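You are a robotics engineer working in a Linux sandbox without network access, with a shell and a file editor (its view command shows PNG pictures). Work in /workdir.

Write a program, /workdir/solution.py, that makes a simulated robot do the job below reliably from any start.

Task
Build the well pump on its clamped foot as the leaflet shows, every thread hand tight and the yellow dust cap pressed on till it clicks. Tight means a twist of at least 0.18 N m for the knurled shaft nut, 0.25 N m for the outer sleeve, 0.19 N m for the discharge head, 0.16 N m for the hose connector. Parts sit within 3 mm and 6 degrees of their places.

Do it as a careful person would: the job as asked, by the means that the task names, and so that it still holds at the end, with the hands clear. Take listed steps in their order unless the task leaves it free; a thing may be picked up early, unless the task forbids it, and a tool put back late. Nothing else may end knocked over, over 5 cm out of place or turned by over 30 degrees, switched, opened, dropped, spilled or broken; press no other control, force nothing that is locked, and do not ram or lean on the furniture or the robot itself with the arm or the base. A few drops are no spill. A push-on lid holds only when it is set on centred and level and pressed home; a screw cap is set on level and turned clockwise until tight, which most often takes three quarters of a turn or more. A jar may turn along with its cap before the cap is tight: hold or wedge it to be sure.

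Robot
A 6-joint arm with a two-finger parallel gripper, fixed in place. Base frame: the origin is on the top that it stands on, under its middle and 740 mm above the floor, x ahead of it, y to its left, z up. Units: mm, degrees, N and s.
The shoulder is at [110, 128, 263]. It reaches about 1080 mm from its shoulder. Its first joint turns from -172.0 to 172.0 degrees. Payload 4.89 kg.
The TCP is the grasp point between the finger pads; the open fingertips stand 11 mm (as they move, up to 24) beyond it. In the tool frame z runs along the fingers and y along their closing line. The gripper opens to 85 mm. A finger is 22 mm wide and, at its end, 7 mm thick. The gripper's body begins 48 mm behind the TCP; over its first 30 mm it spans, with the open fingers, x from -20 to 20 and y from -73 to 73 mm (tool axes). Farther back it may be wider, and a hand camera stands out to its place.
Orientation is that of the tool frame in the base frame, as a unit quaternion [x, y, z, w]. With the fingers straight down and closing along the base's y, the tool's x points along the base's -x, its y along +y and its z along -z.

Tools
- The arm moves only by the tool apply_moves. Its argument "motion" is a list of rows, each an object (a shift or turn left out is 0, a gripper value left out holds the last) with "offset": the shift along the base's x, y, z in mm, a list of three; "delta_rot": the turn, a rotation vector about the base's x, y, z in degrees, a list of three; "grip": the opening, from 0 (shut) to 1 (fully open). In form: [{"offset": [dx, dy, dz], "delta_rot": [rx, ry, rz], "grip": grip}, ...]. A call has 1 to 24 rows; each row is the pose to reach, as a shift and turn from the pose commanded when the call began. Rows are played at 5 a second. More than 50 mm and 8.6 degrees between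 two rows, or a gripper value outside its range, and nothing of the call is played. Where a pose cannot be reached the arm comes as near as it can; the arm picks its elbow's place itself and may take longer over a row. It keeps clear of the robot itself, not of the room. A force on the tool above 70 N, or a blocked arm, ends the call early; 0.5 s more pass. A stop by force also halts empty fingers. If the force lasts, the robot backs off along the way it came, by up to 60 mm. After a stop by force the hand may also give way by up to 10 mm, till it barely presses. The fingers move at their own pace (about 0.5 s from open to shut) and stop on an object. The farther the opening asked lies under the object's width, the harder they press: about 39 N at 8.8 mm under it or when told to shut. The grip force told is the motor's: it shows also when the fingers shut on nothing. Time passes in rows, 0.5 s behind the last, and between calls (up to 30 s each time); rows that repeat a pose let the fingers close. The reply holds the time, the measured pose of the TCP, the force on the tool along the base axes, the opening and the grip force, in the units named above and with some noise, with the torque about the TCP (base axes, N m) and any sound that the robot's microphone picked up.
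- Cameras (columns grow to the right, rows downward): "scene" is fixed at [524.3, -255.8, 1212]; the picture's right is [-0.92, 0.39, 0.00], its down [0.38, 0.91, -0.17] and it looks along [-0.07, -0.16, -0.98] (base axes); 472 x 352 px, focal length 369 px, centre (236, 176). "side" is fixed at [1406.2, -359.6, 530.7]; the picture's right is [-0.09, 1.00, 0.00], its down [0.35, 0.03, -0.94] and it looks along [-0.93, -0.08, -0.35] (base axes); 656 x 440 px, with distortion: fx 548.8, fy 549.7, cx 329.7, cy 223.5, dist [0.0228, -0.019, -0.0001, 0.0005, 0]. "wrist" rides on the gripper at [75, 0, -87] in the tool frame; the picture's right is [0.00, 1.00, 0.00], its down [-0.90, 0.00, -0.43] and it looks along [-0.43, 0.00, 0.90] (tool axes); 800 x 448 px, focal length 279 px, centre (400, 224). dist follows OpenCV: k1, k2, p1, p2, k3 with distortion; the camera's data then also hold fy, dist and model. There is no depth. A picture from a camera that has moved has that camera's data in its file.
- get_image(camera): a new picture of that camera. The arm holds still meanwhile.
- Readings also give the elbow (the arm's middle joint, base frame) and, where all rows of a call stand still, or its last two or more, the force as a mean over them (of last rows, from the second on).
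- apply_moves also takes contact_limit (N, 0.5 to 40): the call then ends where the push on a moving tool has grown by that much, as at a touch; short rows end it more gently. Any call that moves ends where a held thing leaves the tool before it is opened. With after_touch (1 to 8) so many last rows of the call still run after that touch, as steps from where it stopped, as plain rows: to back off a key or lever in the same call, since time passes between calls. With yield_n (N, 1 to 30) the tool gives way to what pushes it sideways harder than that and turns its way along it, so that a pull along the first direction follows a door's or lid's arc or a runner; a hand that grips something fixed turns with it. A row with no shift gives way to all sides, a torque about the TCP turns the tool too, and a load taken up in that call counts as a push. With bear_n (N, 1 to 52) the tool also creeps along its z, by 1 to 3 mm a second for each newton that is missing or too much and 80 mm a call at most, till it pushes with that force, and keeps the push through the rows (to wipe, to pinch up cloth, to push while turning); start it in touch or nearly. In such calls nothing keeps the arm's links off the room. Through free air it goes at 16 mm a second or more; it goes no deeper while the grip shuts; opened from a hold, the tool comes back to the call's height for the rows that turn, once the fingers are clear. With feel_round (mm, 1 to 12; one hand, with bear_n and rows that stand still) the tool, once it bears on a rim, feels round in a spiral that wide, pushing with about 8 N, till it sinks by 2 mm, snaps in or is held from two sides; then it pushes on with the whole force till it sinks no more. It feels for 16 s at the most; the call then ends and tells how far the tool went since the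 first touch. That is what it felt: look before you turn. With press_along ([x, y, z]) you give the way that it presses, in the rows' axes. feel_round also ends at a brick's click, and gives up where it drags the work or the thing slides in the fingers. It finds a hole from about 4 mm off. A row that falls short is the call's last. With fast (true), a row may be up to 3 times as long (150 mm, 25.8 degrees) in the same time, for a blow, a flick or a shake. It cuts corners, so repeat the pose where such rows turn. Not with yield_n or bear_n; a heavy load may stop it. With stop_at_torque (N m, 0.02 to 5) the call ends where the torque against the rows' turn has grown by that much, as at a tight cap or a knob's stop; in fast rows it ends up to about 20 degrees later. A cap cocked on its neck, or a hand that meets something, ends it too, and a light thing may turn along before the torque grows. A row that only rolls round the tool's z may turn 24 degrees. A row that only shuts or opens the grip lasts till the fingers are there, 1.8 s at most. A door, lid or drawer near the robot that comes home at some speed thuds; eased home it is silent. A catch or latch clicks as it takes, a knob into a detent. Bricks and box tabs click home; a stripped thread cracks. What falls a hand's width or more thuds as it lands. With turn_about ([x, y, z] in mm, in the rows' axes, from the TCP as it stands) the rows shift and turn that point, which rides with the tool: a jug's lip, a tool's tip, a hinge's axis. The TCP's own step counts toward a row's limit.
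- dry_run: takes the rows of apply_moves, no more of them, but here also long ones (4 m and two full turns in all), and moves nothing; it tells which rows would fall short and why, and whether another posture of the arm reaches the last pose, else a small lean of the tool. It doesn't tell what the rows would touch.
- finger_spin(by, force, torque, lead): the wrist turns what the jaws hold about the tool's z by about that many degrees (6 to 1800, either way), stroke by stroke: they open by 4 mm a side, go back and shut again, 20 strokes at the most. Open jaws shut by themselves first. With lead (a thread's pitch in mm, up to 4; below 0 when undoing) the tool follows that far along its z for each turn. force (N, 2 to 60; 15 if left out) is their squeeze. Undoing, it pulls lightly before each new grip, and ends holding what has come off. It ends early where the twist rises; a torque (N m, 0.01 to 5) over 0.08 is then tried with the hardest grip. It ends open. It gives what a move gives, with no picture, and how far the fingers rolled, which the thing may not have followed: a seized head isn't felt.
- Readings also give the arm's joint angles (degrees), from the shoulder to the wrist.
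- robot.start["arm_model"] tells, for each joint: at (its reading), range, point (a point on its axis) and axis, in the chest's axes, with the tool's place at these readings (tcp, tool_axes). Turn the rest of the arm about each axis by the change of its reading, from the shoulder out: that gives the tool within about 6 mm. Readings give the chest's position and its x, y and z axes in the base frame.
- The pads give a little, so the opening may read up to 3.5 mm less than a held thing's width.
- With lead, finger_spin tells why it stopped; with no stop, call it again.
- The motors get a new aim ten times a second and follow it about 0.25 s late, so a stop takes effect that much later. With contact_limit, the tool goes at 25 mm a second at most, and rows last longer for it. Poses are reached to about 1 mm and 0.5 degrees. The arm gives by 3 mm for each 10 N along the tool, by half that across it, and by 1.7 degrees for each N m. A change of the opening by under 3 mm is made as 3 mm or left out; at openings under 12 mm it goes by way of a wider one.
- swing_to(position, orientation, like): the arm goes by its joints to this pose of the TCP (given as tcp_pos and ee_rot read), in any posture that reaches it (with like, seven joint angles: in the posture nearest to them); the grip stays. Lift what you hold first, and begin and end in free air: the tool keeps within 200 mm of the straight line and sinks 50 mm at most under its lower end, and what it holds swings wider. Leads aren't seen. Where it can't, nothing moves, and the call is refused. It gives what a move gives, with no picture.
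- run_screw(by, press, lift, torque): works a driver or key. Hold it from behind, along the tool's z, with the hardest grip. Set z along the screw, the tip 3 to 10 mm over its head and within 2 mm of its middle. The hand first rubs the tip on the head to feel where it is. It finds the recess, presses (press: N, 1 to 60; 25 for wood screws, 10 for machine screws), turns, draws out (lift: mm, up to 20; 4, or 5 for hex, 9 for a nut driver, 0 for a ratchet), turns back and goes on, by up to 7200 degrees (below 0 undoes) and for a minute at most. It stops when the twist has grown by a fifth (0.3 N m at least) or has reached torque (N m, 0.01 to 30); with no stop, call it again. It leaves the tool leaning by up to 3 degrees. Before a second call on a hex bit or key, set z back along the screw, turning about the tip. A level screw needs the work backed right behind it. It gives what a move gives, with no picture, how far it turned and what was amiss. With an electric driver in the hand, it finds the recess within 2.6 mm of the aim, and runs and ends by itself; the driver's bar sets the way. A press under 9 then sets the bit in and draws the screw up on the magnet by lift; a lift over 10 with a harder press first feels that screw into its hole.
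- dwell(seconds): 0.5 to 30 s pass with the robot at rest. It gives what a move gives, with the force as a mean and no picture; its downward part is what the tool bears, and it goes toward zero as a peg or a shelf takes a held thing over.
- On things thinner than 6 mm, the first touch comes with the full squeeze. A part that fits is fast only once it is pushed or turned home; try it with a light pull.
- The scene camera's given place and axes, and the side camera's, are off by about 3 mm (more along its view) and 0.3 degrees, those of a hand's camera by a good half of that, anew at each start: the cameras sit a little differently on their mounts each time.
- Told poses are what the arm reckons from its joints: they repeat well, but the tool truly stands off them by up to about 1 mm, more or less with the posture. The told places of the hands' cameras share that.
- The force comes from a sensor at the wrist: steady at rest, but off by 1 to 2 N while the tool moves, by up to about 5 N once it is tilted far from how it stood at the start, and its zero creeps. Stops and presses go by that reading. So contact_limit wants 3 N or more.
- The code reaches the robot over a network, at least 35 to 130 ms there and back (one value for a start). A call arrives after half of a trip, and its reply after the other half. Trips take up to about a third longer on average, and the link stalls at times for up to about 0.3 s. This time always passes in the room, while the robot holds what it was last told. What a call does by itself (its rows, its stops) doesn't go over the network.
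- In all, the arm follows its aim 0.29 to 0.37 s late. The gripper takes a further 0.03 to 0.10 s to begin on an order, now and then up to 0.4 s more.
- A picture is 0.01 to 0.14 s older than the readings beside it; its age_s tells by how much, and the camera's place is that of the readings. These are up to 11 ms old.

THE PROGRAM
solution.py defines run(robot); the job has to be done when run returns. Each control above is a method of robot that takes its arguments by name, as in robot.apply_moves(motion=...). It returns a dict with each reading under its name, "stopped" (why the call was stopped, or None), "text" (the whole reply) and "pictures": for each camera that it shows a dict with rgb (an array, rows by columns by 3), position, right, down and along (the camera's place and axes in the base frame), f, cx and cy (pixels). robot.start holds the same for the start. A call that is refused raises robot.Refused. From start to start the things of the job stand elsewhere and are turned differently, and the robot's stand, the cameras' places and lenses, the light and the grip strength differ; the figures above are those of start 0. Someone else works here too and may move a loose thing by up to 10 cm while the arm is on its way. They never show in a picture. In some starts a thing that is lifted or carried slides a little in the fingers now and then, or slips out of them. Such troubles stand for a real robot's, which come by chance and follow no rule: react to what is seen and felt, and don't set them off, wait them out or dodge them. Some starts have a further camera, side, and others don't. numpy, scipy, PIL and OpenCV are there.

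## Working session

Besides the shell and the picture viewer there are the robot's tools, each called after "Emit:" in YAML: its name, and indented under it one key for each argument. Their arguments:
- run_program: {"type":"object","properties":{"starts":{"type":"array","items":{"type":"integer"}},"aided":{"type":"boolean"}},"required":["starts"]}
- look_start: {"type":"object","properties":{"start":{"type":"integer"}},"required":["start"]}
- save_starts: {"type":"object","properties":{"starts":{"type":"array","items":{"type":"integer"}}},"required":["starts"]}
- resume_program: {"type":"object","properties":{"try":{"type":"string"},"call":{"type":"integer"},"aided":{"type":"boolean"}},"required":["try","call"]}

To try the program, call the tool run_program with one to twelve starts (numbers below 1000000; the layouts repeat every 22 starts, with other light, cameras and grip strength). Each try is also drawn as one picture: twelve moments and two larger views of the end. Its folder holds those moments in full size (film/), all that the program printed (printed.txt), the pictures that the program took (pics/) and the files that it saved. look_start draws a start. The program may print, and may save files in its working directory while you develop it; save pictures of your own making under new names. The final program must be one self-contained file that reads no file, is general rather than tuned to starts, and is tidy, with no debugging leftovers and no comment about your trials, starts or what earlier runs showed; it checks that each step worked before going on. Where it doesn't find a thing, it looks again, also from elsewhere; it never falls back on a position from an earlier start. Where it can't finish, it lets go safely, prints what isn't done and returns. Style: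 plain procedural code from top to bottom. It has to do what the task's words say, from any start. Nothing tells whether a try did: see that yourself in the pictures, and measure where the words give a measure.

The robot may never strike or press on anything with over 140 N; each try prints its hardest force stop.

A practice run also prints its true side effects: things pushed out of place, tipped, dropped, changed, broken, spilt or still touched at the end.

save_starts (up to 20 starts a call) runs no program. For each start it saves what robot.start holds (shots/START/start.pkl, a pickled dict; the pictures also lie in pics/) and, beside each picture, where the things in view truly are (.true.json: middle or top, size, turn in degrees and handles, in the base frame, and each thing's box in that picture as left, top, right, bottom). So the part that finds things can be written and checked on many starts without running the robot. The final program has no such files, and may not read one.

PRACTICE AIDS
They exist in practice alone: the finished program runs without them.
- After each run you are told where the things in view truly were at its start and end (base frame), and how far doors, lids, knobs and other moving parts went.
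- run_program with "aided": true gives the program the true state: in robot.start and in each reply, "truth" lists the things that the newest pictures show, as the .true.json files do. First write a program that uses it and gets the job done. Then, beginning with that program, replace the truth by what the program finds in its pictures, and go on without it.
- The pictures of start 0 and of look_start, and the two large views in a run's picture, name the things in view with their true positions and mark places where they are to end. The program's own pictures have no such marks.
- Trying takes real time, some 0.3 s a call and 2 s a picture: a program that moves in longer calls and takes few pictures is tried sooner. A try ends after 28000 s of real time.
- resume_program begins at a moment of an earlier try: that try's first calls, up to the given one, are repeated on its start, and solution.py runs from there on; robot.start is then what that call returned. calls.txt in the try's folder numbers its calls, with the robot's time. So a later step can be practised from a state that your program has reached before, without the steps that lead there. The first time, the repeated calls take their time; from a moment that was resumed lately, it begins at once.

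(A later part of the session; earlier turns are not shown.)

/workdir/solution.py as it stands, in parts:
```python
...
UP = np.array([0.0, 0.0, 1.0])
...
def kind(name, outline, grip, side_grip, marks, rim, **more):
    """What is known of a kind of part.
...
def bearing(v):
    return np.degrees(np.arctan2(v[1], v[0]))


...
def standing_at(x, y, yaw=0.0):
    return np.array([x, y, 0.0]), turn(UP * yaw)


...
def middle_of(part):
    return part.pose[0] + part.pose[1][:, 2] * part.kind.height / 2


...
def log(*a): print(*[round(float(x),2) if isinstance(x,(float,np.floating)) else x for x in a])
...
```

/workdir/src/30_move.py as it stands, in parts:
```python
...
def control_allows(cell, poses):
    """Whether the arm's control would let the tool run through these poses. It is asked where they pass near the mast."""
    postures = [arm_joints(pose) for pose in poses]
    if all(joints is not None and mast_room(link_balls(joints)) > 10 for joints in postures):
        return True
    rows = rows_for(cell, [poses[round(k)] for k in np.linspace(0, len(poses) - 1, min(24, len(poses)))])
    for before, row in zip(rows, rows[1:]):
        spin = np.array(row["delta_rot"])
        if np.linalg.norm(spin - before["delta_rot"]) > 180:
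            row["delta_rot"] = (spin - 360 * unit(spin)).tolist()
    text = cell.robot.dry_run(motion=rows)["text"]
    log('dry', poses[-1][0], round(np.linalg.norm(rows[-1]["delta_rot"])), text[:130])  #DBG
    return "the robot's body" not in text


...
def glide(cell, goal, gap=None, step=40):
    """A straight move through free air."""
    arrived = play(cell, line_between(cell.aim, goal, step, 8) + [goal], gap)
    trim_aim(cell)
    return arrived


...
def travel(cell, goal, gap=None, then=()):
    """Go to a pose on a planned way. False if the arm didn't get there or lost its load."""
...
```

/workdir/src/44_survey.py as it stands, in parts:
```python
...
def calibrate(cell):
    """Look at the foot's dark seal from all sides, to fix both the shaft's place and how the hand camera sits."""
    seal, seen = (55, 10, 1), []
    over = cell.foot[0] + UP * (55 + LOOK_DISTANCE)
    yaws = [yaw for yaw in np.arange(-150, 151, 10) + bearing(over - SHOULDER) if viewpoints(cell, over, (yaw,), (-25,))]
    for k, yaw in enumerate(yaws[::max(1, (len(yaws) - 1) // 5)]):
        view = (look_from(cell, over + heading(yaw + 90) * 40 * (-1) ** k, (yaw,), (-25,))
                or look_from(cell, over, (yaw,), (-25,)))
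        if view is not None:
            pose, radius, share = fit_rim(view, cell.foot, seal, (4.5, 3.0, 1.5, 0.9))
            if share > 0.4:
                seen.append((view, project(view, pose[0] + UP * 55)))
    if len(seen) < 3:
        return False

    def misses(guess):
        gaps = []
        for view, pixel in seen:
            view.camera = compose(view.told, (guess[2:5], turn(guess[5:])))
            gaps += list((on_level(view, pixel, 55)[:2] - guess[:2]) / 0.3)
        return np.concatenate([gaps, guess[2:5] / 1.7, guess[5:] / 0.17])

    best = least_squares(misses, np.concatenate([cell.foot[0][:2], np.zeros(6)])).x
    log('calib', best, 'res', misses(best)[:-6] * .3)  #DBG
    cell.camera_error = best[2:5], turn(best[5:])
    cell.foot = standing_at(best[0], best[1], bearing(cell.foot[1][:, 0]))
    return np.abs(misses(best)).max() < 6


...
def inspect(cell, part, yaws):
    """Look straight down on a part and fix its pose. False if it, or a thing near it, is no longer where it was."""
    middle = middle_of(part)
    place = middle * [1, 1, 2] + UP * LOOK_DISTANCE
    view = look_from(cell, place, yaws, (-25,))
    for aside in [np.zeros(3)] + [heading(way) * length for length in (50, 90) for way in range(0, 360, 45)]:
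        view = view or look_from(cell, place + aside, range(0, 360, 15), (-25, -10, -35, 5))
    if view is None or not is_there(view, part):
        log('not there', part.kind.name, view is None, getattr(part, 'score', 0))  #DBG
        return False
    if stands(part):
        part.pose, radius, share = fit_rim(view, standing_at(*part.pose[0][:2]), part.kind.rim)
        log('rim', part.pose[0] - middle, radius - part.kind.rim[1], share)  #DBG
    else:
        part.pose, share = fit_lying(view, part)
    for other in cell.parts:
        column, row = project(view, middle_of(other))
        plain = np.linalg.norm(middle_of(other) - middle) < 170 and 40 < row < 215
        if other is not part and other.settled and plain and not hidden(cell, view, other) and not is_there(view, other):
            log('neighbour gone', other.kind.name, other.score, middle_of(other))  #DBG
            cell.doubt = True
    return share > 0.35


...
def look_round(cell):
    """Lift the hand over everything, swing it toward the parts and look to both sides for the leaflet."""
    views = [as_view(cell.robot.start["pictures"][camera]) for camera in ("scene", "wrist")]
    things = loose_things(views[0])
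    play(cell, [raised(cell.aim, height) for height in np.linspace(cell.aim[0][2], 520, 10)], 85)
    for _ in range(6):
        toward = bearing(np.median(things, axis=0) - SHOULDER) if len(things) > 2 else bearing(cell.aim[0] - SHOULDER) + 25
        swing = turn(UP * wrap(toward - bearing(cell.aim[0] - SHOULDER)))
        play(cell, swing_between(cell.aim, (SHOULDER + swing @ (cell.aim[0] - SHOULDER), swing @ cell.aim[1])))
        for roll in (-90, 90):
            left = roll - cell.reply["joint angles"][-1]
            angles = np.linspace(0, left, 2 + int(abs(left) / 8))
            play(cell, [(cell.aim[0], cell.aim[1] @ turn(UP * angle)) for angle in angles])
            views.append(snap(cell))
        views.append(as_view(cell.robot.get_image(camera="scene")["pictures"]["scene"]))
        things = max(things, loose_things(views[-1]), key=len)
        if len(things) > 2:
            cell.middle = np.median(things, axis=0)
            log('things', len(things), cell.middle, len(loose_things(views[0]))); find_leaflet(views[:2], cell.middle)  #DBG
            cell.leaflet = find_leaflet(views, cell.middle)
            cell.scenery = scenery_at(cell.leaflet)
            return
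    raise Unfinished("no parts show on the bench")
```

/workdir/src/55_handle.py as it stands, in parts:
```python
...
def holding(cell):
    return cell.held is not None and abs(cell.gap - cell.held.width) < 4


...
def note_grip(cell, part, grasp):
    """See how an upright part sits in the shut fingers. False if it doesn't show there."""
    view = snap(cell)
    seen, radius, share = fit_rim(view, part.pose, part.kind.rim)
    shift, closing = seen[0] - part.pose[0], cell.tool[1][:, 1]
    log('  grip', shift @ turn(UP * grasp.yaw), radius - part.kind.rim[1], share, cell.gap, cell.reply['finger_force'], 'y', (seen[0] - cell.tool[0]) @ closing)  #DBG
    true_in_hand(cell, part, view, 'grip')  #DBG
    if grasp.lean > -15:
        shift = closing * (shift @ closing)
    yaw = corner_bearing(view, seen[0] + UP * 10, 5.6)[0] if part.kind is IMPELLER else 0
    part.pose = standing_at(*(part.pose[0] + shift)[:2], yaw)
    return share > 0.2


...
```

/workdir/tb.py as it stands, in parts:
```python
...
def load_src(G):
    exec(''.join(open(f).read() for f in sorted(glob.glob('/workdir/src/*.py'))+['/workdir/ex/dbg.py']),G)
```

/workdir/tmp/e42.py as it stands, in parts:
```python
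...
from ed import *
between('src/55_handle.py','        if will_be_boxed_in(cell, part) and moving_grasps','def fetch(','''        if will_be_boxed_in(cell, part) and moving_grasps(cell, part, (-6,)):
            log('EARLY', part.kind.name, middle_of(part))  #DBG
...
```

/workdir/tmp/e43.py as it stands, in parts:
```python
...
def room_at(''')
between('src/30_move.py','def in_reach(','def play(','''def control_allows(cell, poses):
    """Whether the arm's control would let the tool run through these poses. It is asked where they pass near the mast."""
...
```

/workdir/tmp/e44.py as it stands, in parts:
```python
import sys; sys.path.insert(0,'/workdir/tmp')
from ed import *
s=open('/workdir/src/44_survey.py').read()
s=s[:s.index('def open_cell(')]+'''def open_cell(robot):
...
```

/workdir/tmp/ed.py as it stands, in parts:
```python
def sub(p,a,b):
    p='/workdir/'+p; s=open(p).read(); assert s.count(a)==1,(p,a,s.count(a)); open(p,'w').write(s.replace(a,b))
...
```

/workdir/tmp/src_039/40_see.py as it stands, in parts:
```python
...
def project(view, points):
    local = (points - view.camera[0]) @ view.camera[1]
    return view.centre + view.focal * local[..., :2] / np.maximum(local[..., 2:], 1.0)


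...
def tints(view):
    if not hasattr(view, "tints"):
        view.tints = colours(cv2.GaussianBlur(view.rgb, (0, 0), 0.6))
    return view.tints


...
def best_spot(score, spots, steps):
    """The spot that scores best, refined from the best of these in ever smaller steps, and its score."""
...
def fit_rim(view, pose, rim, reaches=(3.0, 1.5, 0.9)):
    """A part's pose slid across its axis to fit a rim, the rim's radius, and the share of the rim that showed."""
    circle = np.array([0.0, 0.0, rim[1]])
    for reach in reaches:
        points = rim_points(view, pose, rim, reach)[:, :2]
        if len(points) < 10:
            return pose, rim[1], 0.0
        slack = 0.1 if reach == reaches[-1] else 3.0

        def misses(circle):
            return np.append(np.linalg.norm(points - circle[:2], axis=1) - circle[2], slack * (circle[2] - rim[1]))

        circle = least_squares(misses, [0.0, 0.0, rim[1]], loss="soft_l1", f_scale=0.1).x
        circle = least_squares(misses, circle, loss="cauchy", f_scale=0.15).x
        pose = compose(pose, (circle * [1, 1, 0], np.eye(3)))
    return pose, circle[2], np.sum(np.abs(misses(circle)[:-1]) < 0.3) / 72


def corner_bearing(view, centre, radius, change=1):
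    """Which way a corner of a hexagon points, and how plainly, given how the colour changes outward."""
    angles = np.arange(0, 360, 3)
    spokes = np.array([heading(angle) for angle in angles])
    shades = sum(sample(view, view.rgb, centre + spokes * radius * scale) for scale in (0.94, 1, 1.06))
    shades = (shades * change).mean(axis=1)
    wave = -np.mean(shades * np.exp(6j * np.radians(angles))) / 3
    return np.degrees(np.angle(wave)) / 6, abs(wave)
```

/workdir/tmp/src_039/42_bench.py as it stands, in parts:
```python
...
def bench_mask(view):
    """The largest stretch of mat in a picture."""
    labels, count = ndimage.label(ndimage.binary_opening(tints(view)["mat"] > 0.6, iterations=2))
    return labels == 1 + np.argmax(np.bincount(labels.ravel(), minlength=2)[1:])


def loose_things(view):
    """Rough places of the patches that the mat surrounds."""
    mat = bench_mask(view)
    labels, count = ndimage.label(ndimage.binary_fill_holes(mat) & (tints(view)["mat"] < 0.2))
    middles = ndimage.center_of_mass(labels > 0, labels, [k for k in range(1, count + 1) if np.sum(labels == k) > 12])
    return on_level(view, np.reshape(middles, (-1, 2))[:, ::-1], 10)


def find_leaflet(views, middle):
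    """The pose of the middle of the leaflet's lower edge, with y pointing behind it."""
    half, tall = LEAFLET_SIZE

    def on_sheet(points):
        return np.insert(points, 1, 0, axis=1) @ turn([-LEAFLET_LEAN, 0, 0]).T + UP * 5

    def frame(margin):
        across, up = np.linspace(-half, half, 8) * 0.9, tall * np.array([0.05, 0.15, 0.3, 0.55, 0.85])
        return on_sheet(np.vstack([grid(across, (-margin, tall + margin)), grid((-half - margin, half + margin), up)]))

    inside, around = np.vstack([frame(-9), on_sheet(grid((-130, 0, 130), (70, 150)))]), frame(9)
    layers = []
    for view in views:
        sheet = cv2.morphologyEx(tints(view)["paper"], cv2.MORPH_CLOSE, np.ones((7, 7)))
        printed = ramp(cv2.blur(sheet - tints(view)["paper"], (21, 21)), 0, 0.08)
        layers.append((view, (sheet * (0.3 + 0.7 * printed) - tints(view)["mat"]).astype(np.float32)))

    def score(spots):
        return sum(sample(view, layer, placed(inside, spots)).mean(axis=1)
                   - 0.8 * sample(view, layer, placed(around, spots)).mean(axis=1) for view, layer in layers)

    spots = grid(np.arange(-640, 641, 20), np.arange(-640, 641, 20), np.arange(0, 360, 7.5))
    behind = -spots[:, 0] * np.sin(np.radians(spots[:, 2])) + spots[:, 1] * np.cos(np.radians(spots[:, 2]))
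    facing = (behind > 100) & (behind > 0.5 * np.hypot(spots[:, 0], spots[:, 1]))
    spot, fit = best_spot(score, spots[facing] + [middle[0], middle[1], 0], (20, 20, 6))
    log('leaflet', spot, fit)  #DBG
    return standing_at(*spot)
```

```bash
cd /workdir && cat src/60_fit.py
```

```text
# ---------------------------------------------------------------- fitting the parts

def pump_top(cell):
    return max(stretch[2] for stretch in cell.pump)


def on_axis(cell, height, axes):
    return cell.foot[0] + UP * height, axes


def bring_over(cell, step):
    """Hold the part over the pump, on its axis. False if it didn't get there."""
    part, hover = cell.held, pump_top(cell) + 16
    part.aim = max([cell.foot[1] @ turn(UP * spin) for spin in range(0, 360, 60 if step.kind is IMPELLER else 15)],
                   key=lambda axes: room_for(cell, [on_axis(cell, height, axes) for height in (step.seat, hover)]))
    goal = tool_for(part, on_axis(cell, hover, part.aim))
    arrived = travel(cell, goal) and glide(cell, goal) and holding(cell)
    return arrived


def lower_to(cell, height, limit, slack):
    """Lower the held part to about this height, feeling round for the way in where it catches."""
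    for _ in range(4):
        before = held_pose(cell)[0][2]
        feel_toward(cell, shifted(cell.aim, UP * (height - 4 - compose(cell.aim, cell.held.in_hand)[0][2])), limit)
        if holding(cell) and held_pose(cell)[0][2] > height + slack:
            play(cell, [cell.aim] * 2, bear_n=8, feel_round=2.5, press_along=[0, 0, -1])
            brief(cell, 'felt round')  #DBG
        if not holding(cell) or held_pose(cell)[0][2] < height + slack or before - held_pose(cell)[0][2] < 1:
            break
    return holding(cell) and held_pose(cell)[0][2] < height + slack


def rise(cell, margin=18):
    """Go straight up till the fingertips, and what they hold, are above the pump."""
    for _ in range(3):
        balls = moved_balls(carried_balls(cell.gap, cell.held), cell.aim)
        lacking = pump_top(cell) + margin - np.min(balls[:, 2] - balls[:, 3])
        if glide(cell, shifted(cell.aim, UP * max(0, lacking)), step=25):
            return


def leave_on_pump(cell, step):
    forget(cell, cell.held)
    release(cell)
    cell.pump = cell.pump + sections_of(step)


def strike_from_pump(cell, part):
    cell.pump = cell.pump[:-len(part.kind.outline)]


def reach_for(cell, part, height):
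    """Bring the open fingers round a part that is on the pump with its lower end at this height."""
    goal = tool_for(part, on_axis(cell, height, part.aim))
    if np.linalg.norm(goal[0] - cell.aim[0]) > 12 or abs(cell.gap - part.open_gap) > 12:
        rise(cell)
        glide(cell, shifted(goal, UP * (cell.aim[0][2] - goal[0][2])), part.open_gap)
        feel_toward(cell, goal, 8)
    else:
        glide(cell, goal, part.open_gap)


def take_back(cell, part):
    """Grip the part between the fingers, which didn't sit right, to lift it off the pump again."""
    set_gap(cell, max(0, part.width - 12))
    cell.held = part
    if not holding(cell):
        cell.held = None
        raise Unfinished(f"the {part.kind.name} doesn't sit right and can't be taken off")
    strike_from_pump(cell, part)
    cell.parts.append(part)


def feel_top(cell, step, margin=18):
    """How far above its due height the fingertips, on either side of the pump's axis, meet the part fitted last."""
    lean = -30 if step.leans is ASLANT else 0
    axes = hand_rotation(bearing(cell.aim[1][:, 1]) - 90, lean)
    tips = axes @ [-11 if lean else 0, 0, fingertip(step.feeler)]
    cell.due = cell.foot[0] + UP * (step.seat + step.kind.height) - tips, axes
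    rise(cell, margin)
    glide(cell, shifted(cell.due, UP * (pump_top(cell) + margin - step.seat - step.kind.height)), step.feeler, step=20)
    feel_toward(cell, shifted(cell.due, -UP * 5), 4)
    log('  top', proud(cell))  #DBG
    return proud(cell)


def proud(cell):
    return cell.tool[0][2] - cell.due[0][2]


def press(cell, most):
    """Push straight down, step by step, up to this force or till something clicks in."""
    clicks = cell.clicks
    for _ in range(70):
        if cell.force[2] > most or cell.clicks > clicks:
            break
        play(cell, [shifted(cell.aim, -UP * np.clip((most - cell.force[2]) / 15, 0.8, 2.5))])
    log('  pressed', proud(cell), cell.force, cell.clicks)  #DBG


def set_on(cell, step):
    """Bring the held part down onto the pump as far as it goes, and let go of it there. False if it isn't on."""
    cell.clicks = 0
    arrived = bring_over(cell, step)
    if not (arrived and lower_to(cell, step.entered, step.push, step.slack)):
        may_be_threaded = arrived and step.finish is screw_home and held_pose(cell)[0][2] < step.entered + 12
        return (may_be_threaded or not holding(cell)) and over_pump(cell) and sits_as_set_on(cell, step)
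    if step.finish is press_home:
        feel_toward(cell, shifted(cell.aim, UP * (step.seat - 3 - held_pose(cell)[0][2])), 25)
        brief(cell, 'pushed')  #DBG
        cell.foot = shifted(cell.foot, np.clip(held_pose(cell)[0] - cell.foot[0], -1.5, 1.5) * [0.35, 0.35, 0])
    leave_on_pump(cell, step)
    return True


def over_pump(cell):
    return cell.foot is not None and np.linalg.norm((cell.tool[0] - cell.foot[0])[:2]) < 60


def sits_as_set_on(cell, step):
    """Let go of a part that slid in the fingers or out of them over the pump, and feel whether it sits right all the same."""
    part = cell.held
    log('LOST OVER PUMP', holding(cell), part.kind.name)  #DBG
    leave_on_pump(cell, step)
    height = step.seat + feel_top(cell, step, 22 + part.kind.height)
    if height < step.seat - (1.2 if step.kind is CAP else 3.3):
        cell.dropped.add(part.kind.name)
        strike_from_pump(cell, part)
        return False
    if height > step.entered + step.slack:
        reach_for(cell, part, height)
        take_back(cell, part)
        return False
    return True


def press_home(cell, step, part):
    """Press a part that is tight on the shaft to its seat with the fingertips. One that stays proud is taken off."""
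    feel_top(cell, step)
    press(cell, 35)
    if proud(cell) > 0.6:
        press(cell, 55)
    height = step.seat + proud(cell)
    if height < step.seat + 1.5:
        return True
    reach_for(cell, part, height)
    take_back(cell, part)
    return False


def twist_reading(cell, count):
    """The mean clockwise twist that the hand gives, as the wrist reads it."""
    readings = []
    for _ in range(count):
        readings.append(cell.reply["ft_torque"][2])
        note(cell, cell.robot.dwell(seconds=0.5))
    return np.mean(readings)


def tighten(cell, width, twist):
    """Grip hard and turn clockwise, degree by degree, up to this twist or till the fingers slip. Gives the twist reached."""
    open_gap, zero = cell.gap, twist_reading(cell, 8)
    set_gap(cell, max(0, width - 14))
    readings = []
    while len(readings) < 40 and sum(readings[-3:]) < 3 * twist and max(readings, default=0) < twist + 0.2:
        play(cell, [(cell.aim[0], turn(-UP * (0.6 if len(readings) < 3 else 1.3)) @ cell.aim[1])])
        readings.append(cell.reply["ft_torque"][2] - zero)
    reached = np.mean(readings[-15:]) if len(readings) == 40 else max(np.mean(readings[-3:]), readings[-1] - 0.15)
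    log('  twist', np.array(readings), reached, zero, cell.gap)  #DBG
    set_gap(cell, open_gap)
    return reached


def spin(cell, by, **options):
    """Turn what the fingers are round, stroke by stroke. Gives how many turns they rolled."""
    note(cell, cell.robot.finger_spin(by=by, **options))
    cell.aim = cell.tool
    brief(cell, 'spin')  #DBG
    return abs(cell.reply.get("fingers rolled", by)) / 360


def run_down(cell, step, part, height):
    """Spin a threaded part down from this height till it resists."""
    left = (height - step.seat) / step.pitch
    while left > -1.5:
        reach_for(cell, part, step.seat + max(0, left) * step.pitch)
        left -= max(0.2, spin(cell, 360 if left < 2 else 720, lead=step.pitch, torque=step.spin, force=15))
        if cell.reply["stopped"]:
            break
    reach_for(cell, part, step.seat + max(0, left) * step.pitch)


def screw_home(cell, step, part):
    """Run a threaded part down and make it hand tight. One that jams is undone and taken off."""
    height = step.entered
    for _ in range(3):
        run_down(cell, step, part, height)
        on_flats = step.kind is CONNECTOR and go_to_flats(cell, step)
        tight = tighten(cell, 32 if on_flats else part.width, step.twist) >= step.least + 0.015
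        height = step.seat + feel_top(cell, step)
        if tight and height < step.seat + 2.2:
            return True
        if tight:
            break
    reach_for(cell, part, height)
    spin(cell, -min(1800, 360 * (max(0, step.entered - height) / step.pitch + 1)), lead=-step.pitch, force=40)
    take_back(cell, part)
    return False


def go_to_flats(cell, step):
    """Bring the open fingers beside two flats of the connector's hexagon. False if they stay at its barb."""
    barb, gap, yaw = cell.aim, cell.gap, bearing(cell.aim[1][:, 1]) - 90
    rise(cell)
    view = look_from(cell, cell.foot[0] + UP * (pump_top(cell) + 160), (yaw, yaw - 30, yaw + 30), (-25, -10))
    grip = barb
    if view is not None:
        corner, plain = corner_bearing(view, cell.foot[0] + UP * (step.seat + 20), 17.3, (1, 0, -1))
        log('  flats', corner, plain); tru(cell, CONNECTOR.name)  #DBG
        grip, gap = (cell.foot[0] + UP * (step.seat + 11 + fingertip(32)), hand_rotation(yaw + wrap(corner - yaw, 60))), 52
    if travel(cell, shifted(grip, UP * 50), gap):
        feel_toward(cell, grip, 8)
    return view is not None


def snap_home(cell, step, part):
    """Press the cap on till it clicks. If it doesn't, it is taken off."""
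    feel_top(cell, step)
    press(cell, 25 if cell.clicks else 56)
    height = step.seat + proud(cell)
    if cell.clicks and height < step.seat + 2:
        return True
    reach_for(cell, part, height)
    take_back(cell, part)
    return False


# ---------------------------------------------------------------- the job

def step_for(kind, seat, leans, feeler, finish=None, **more):
    """One step of the leaflet.

    seat: the height of the fitted part's lower end; entered, slack: how low it goes freely, and how much may lack
    leans: how the hand may lean as it carries the part; push: the force that counts as touching down
    feeler: the opening at which the fingertips meet the part's top; finish: what brings it home once it is set on
    pitch, spin: its thread, and the twist that ends running it down; twist, least: the twist aimed at and the one asked
    """
    usual = dict(entered=seat, slack={None: 2, press_home: 6, screw_home: 4.5, snap_home: 2}[finish], push=6)
    return SimpleNamespace(kind=kind, seat=seat, leans=leans, feeler=feeler, finish=finish, **{**usual, **more})


ASLANT, STRAIGHT = (-25, -35, -45), (0,)
STAGES = [(step_for(IMPELLER, 57 + 17 * stage, ASLANT, 20, press_home, entered=128, push=12),
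           step_for(BOWL, 54 + 17 * stage, ASLANT, 36)) for stage in range(4)]
STEPS = [step_for(RING, 22, ASLANT, 56),
         *[step for stage in STAGES for step in stage],
         step_for(SPIDER, 122, ASLANT, 44),
         step_for(BUSH, 124.5, ASLANT, 13, press_home, entered=129, push=10),
         step_for(NUT, 142, STRAIGHT, 12, screw_home, entered=150.5, pitch=1.25, spin=0.2, twist=0.27, least=0.18),
         step_for(SLEEVE, 44, STRAIGHT, 50, screw_home, entered=50, pitch=1.5, spin=0.35, twist=0.4, least=0.25),
         step_for(HEAD, 158.7, STRAIGHT, 28, screw_home, entered=163, push=8, pitch=1.5, spin=0.25, twist=0.3, least=0.19),
         step_for(POPPET, 173.5, STRAIGHT, 0, push=12),
         step_for(CONNECTOR, 186, STRAIGHT, 12, screw_home, entered=191, pitch=1.5, spin=0.15, twist=0.29, least=0.16),
         step_for(CAP, 214.5, STRAIGHT, 0, snap_home, entered=216)]


def fit(cell, step):
    """Fit the held part. False if it isn't in its place."""
    part = cell.held
    return set_on(cell, step) and (step.finish is None or step.finish(cell, step, part))


def clear_hand(cell):
    """After something didn't work: lift the hand and set down what it holds. True if all parts' places are still known."""
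    if holding(cell) and over_pump(cell):
        rise(cell)
    if holding(cell) and put_back(cell):
        return True
    if holding(cell):
        raise Unfinished(f"there is no place to set the {cell.held.kind.name} down")
    if cell.held is not None:
        log('LOST', cell.held.kind.name)  #DBG
        cell.dropped.add(cell.held.kind.name)
        forget(cell, cell.held)
        release(cell)
    if over_pump(cell):
        rise(cell)
    set_gap(cell, 85)
    return False


def carry_out(cell, step):
    cell.surveyed = False
    for attempt in range(10):
        cell.doubt = False
        if (attempt > 0 or make_room(cell)) and fetch(cell, step) and fit(cell, step):
            rise(cell)
            return
        log('RETRY')  #DBG
        if attempt >= 2:
            cell.dropped.add(step.kind.name)
        if not clear_hand(cell):
            take_stock(cell, widely=attempt >= 3)
            cell.surveyed = True
    raise Unfinished(f"the {step.kind.name} couldn't be fitted")


def stand_clear(cell):
    """Let go, on the bench if something is still held, and lift the hand away."""
    if holding(cell) and over_pump(cell):
        rise(cell)
        glide(cell, shifted(cell.aim, unit((SHOULDER - cell.aim[0]) * [1, 1, 0]) * 150))
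    if holding(cell) and not put_back(cell):
        feel_toward(cell, shifted(cell.aim, -UP * cell.aim[0][2]), 5)
    cell.held = None
    set_gap(cell, min(85, cell.gap + 14))
    if over_pump(cell):
        rise(cell)
    glide(cell, raised(cell.aim, 400))


def run(robot):
    cell = open_cell(robot)
    try:
        look_round(cell)
        take_stock(cell)
        while cell.steps:
            carry_out(cell, cell.steps[0])
            cell.steps.pop(0)
            save_state(cell)  #DBG
        print("The pump is built.")
    except (Unfinished, robot.Refused, ValueError) as reason:
        import traceback; traceback.print_exc(file=__import__('sys').stdout)  #DBG
        print(f"Stopped: {reason}. Not fitted:", ", ".join(step.kind.name for step in cell.steps))
    stand_clear(cell)
    print(' ' * 3000)  #DBG
```

```bash
cd /workdir && cp -r src tmp/src_042 && cat > tmp/tidy1.py <<'EOF'
import sys; sys.path.insert(0,'/workdir/tmp')
from ed import sub
sub('src/40_see.py','''"""A part's pose slid across its axis to fit a rim, the rim's radius, and the share of the rim that showed."""
    circle = np.array([0.0, 0.0, rim[1]])
''','''"""A part's pose slid across its axis to fit a rim, and the share of the rim that showed."""
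''')
sub('src/40_see.py','return pose, rim[1], 0.0','return pose, 0.0')
sub('src/40_see.py','return pose, circle[2], np.sum(','return pose, np.sum(')
sub('src/40_see.py','"""Which way a corner of a hexagon points, and how plainly, given how the colour changes outward."""','"""Which way a corner of a hexagon points, given how the colour changes outward."""')
sub('src/40_see.py','''    wave = -np.mean(shades * np.exp(6j * np.radians(angles))) / 3
    return np.degrees(np.angle(wave)) / 6, abs(wave)''','''    return np.degrees(np.angle(-np.mean(shades * np.exp(6j * np.radians(angles))))) / 6''')
sub('src/42_bench.py','labels, count = ndimage.label(ndimage.binary_opening(tints(view)["mat"] > 0.6, iterations=2))','labels = ndimage.label(ndimage.binary_opening(tints(view)["mat"] > 0.6, iterations=2))[0]')
sub('src/42_bench.py','''    spot, fit = best_spot(score, spots[facing] + [middle[0], middle[1], 0], (20, 20, 6))
    log('leaflet', spot, fit)  #DBG
    return standing_at(*spot)''','''    return standing_at(*best_spot(score, spots[facing] + [middle[0], middle[1], 0], (20, 20, 6))[0])''')
sub('src/44_survey.py','pose, radius, share = fit_rim(view, cell.foot','pose, share = fit_rim(view, cell.foot')
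sub('src/44_survey.py','part.pose, radius, share = fit_rim(view, standing_at','part.pose, share = fit_rim(view, standing_at')
sub('src/44_survey.py',"log('rim', part.pose[0] - middle, radius - part.kind.rim[1], share)","log('rim', part.pose[0] - middle, share)")
sub('src/44_survey.py','''        column, row = project(view, middle_of(other))
        plain = np.linalg.norm(middle_of(other) - middle) < 170 and 40 < row < 215''','''        plain = np.linalg.norm(middle_of(other) - middle) < 170 and 40 < project(view, middle_of(other))[1] < 215''')
sub('src/44_survey.py','''            log('things', len(things), cell.middle, len(loose_things(views[0]))); find_leaflet(views[:2], cell.middle)  #DBG
            cell.leaflet = find_leaflet(views, cell.middle)
''','''            cell.leaflet = find_leaflet(views, cell.middle)
            log('things', len(things), cell.middle, 'leaflet', cell.leaflet[0], bearing(cell.leaflet[1][:, 0]))  #DBG
''')
sub('src/55_handle.py','seen, radius, share = fit_rim','seen, share = fit_rim')
sub('src/55_handle.py',"radius - part.kind.rim[1], share, cell.gap","share, cell.gap")
sub('src/55_handle.py','corner_bearing(view, seen[0] + UP * 10, 5.6)[0]','corner_bearing(view, seen[0] + UP * 10, 5.6)')
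sub('src/60_fit.py','corner, plain = corner_bearing','corner = corner_bearing')
sub('src/60_fit.py',"log('  flats', corner, plain)","log('  flats', corner)")
sub('src/60_fit.py','''    arrived = travel(cell, goal) and glide(cell, goal) and holding(cell)
    return arrived
''','''    return travel(cell, goal) and glide(cell, goal) and holding(cell)
''')
sub('src/30_move.py','''    text = cell.robot.dry_run(motion=rows)["text"]
    log('dry', poses[-1][0], round(np.linalg.norm(rows[-1]["delta_rot"])), text[:130])  #DBG
    return "the robot's body" not in text''','''    verdict = cell.robot.dry_run(motion=rows)["text"]
    log('dry', poses[-1][0], round(np.linalg.norm(rows[-1]["delta_rot"])), verdict[:130])  #DBG
    return "the robot's body" not in verdict''')
EOF
python3 tmp/tidy1.py
cat > mkfinal <<'EOF'
#!/usr/bin/env python3
import glob,re,ast,builtins,sys
text='\n\n\n'.join(''.join(l for l in open(f) if '#DBG' not in l).strip('\n') for f in sorted(glob.glob('/workdir/src/*.py')))+'\n'
text=text.replace('the parts\n\n\n','the parts\n\n')
text=re.sub(r'\n{4,}','\n\n\n',text)
tree=ast.parse(text)
# undefined / unused names
top=set(dir(builtins))
for n in ast.walk(tree):
    if isinstance(n,(ast.FunctionDef,ast.ClassDef)): top.add(n.name)
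    elif isinstance(n,ast.Name) and isinstance(n.ctx,ast.Store): top.add(n.id)
    elif isinstance(n,ast.arg): top.add(n.arg)
    elif isinstance(n,ast.alias): top.add((n.asname or n.name).split('.')[0])
    elif isinstance(n,ast.ExceptHandler) and n.name: top.add(n.name)
loads={n.id for n in ast.walk(tree) if isinstance(n,ast.Name) and isinstance(n.ctx,ast.Load)}
print('undefined',loads-top)
print('unused top',[n.name for n in tree.body if isinstance(n,ast.FunctionDef) and n.name not in loads],[t.id for n in tree.body if isinstance(n,ast.Assign) for x in n.targets for t in ast.walk(x) if isinstance(t,ast.Name) and t.id not in loads])
for f in tree.body:
    if isinstance(f,ast.FunctionDef):
        st={n.id for n in ast.walk(f) if isinstance(n,ast.Name) and isinstance(n.ctx,ast.Store)}|{a.arg for a in ast.walk(f) if isinstance(a,ast.arg)}
        ld={n.id for n in ast.walk(f) if isinstance(n,ast.Name) and isinstance(n.ctx,ast.Load)}
        if st-ld-{'_'}: print(' unused in',f.name,st-ld-{'_'})
print('lines',text.count('\n'),'longest',max(map(len,text.split('\n'))))
open(sys.argv[1] if len(sys.argv)>1 else '/workdir/solution.py','w').write(text)
EOF
chmod +x mkfinal && ./mkfinal tmp/final.py && ./mk < ex/plain.py && python3 -c "import ast;ast.parse(open('solution.py').read())" && cat sm pr
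```

```text
undefined set()
unused top ['run'] []
 unused in viewpoints {'score'}
 unused in bulk_of {'low', 'high'}
lines 1782 longest 128
#!/bin/bash
# summary of a batch: sm 039
for d in runs/$1_start*; do f=$d/printed.txt
echo "${d#runs/}: retries $(grep -c RETRY $f) lost $(grep LOST $f | awk '{printf $NF" "}') early $(grep EARLY $f | awk '{printf $3" "}') | $(grep -E 'Stopped|built|Error' $f | cut -c1-70)"; done
#!/bin/bash
# print a run's log, shortened: pr 029_start1 [width]
cat runs/$1/printed.txt | sed -e "s/{'bear_n': 8, 'feel_round'.*//; s/it sank and bears again, or is held from two sides/SANK/; s/the tool went since the first touch/went/; s/{'contact_limit': \([0-9]*\)}/L\1/; s/the twist at the wrist rose to the torque asked for/TWIST/" | grep -v '^ *$' | cut -c1-${2:-150}
```

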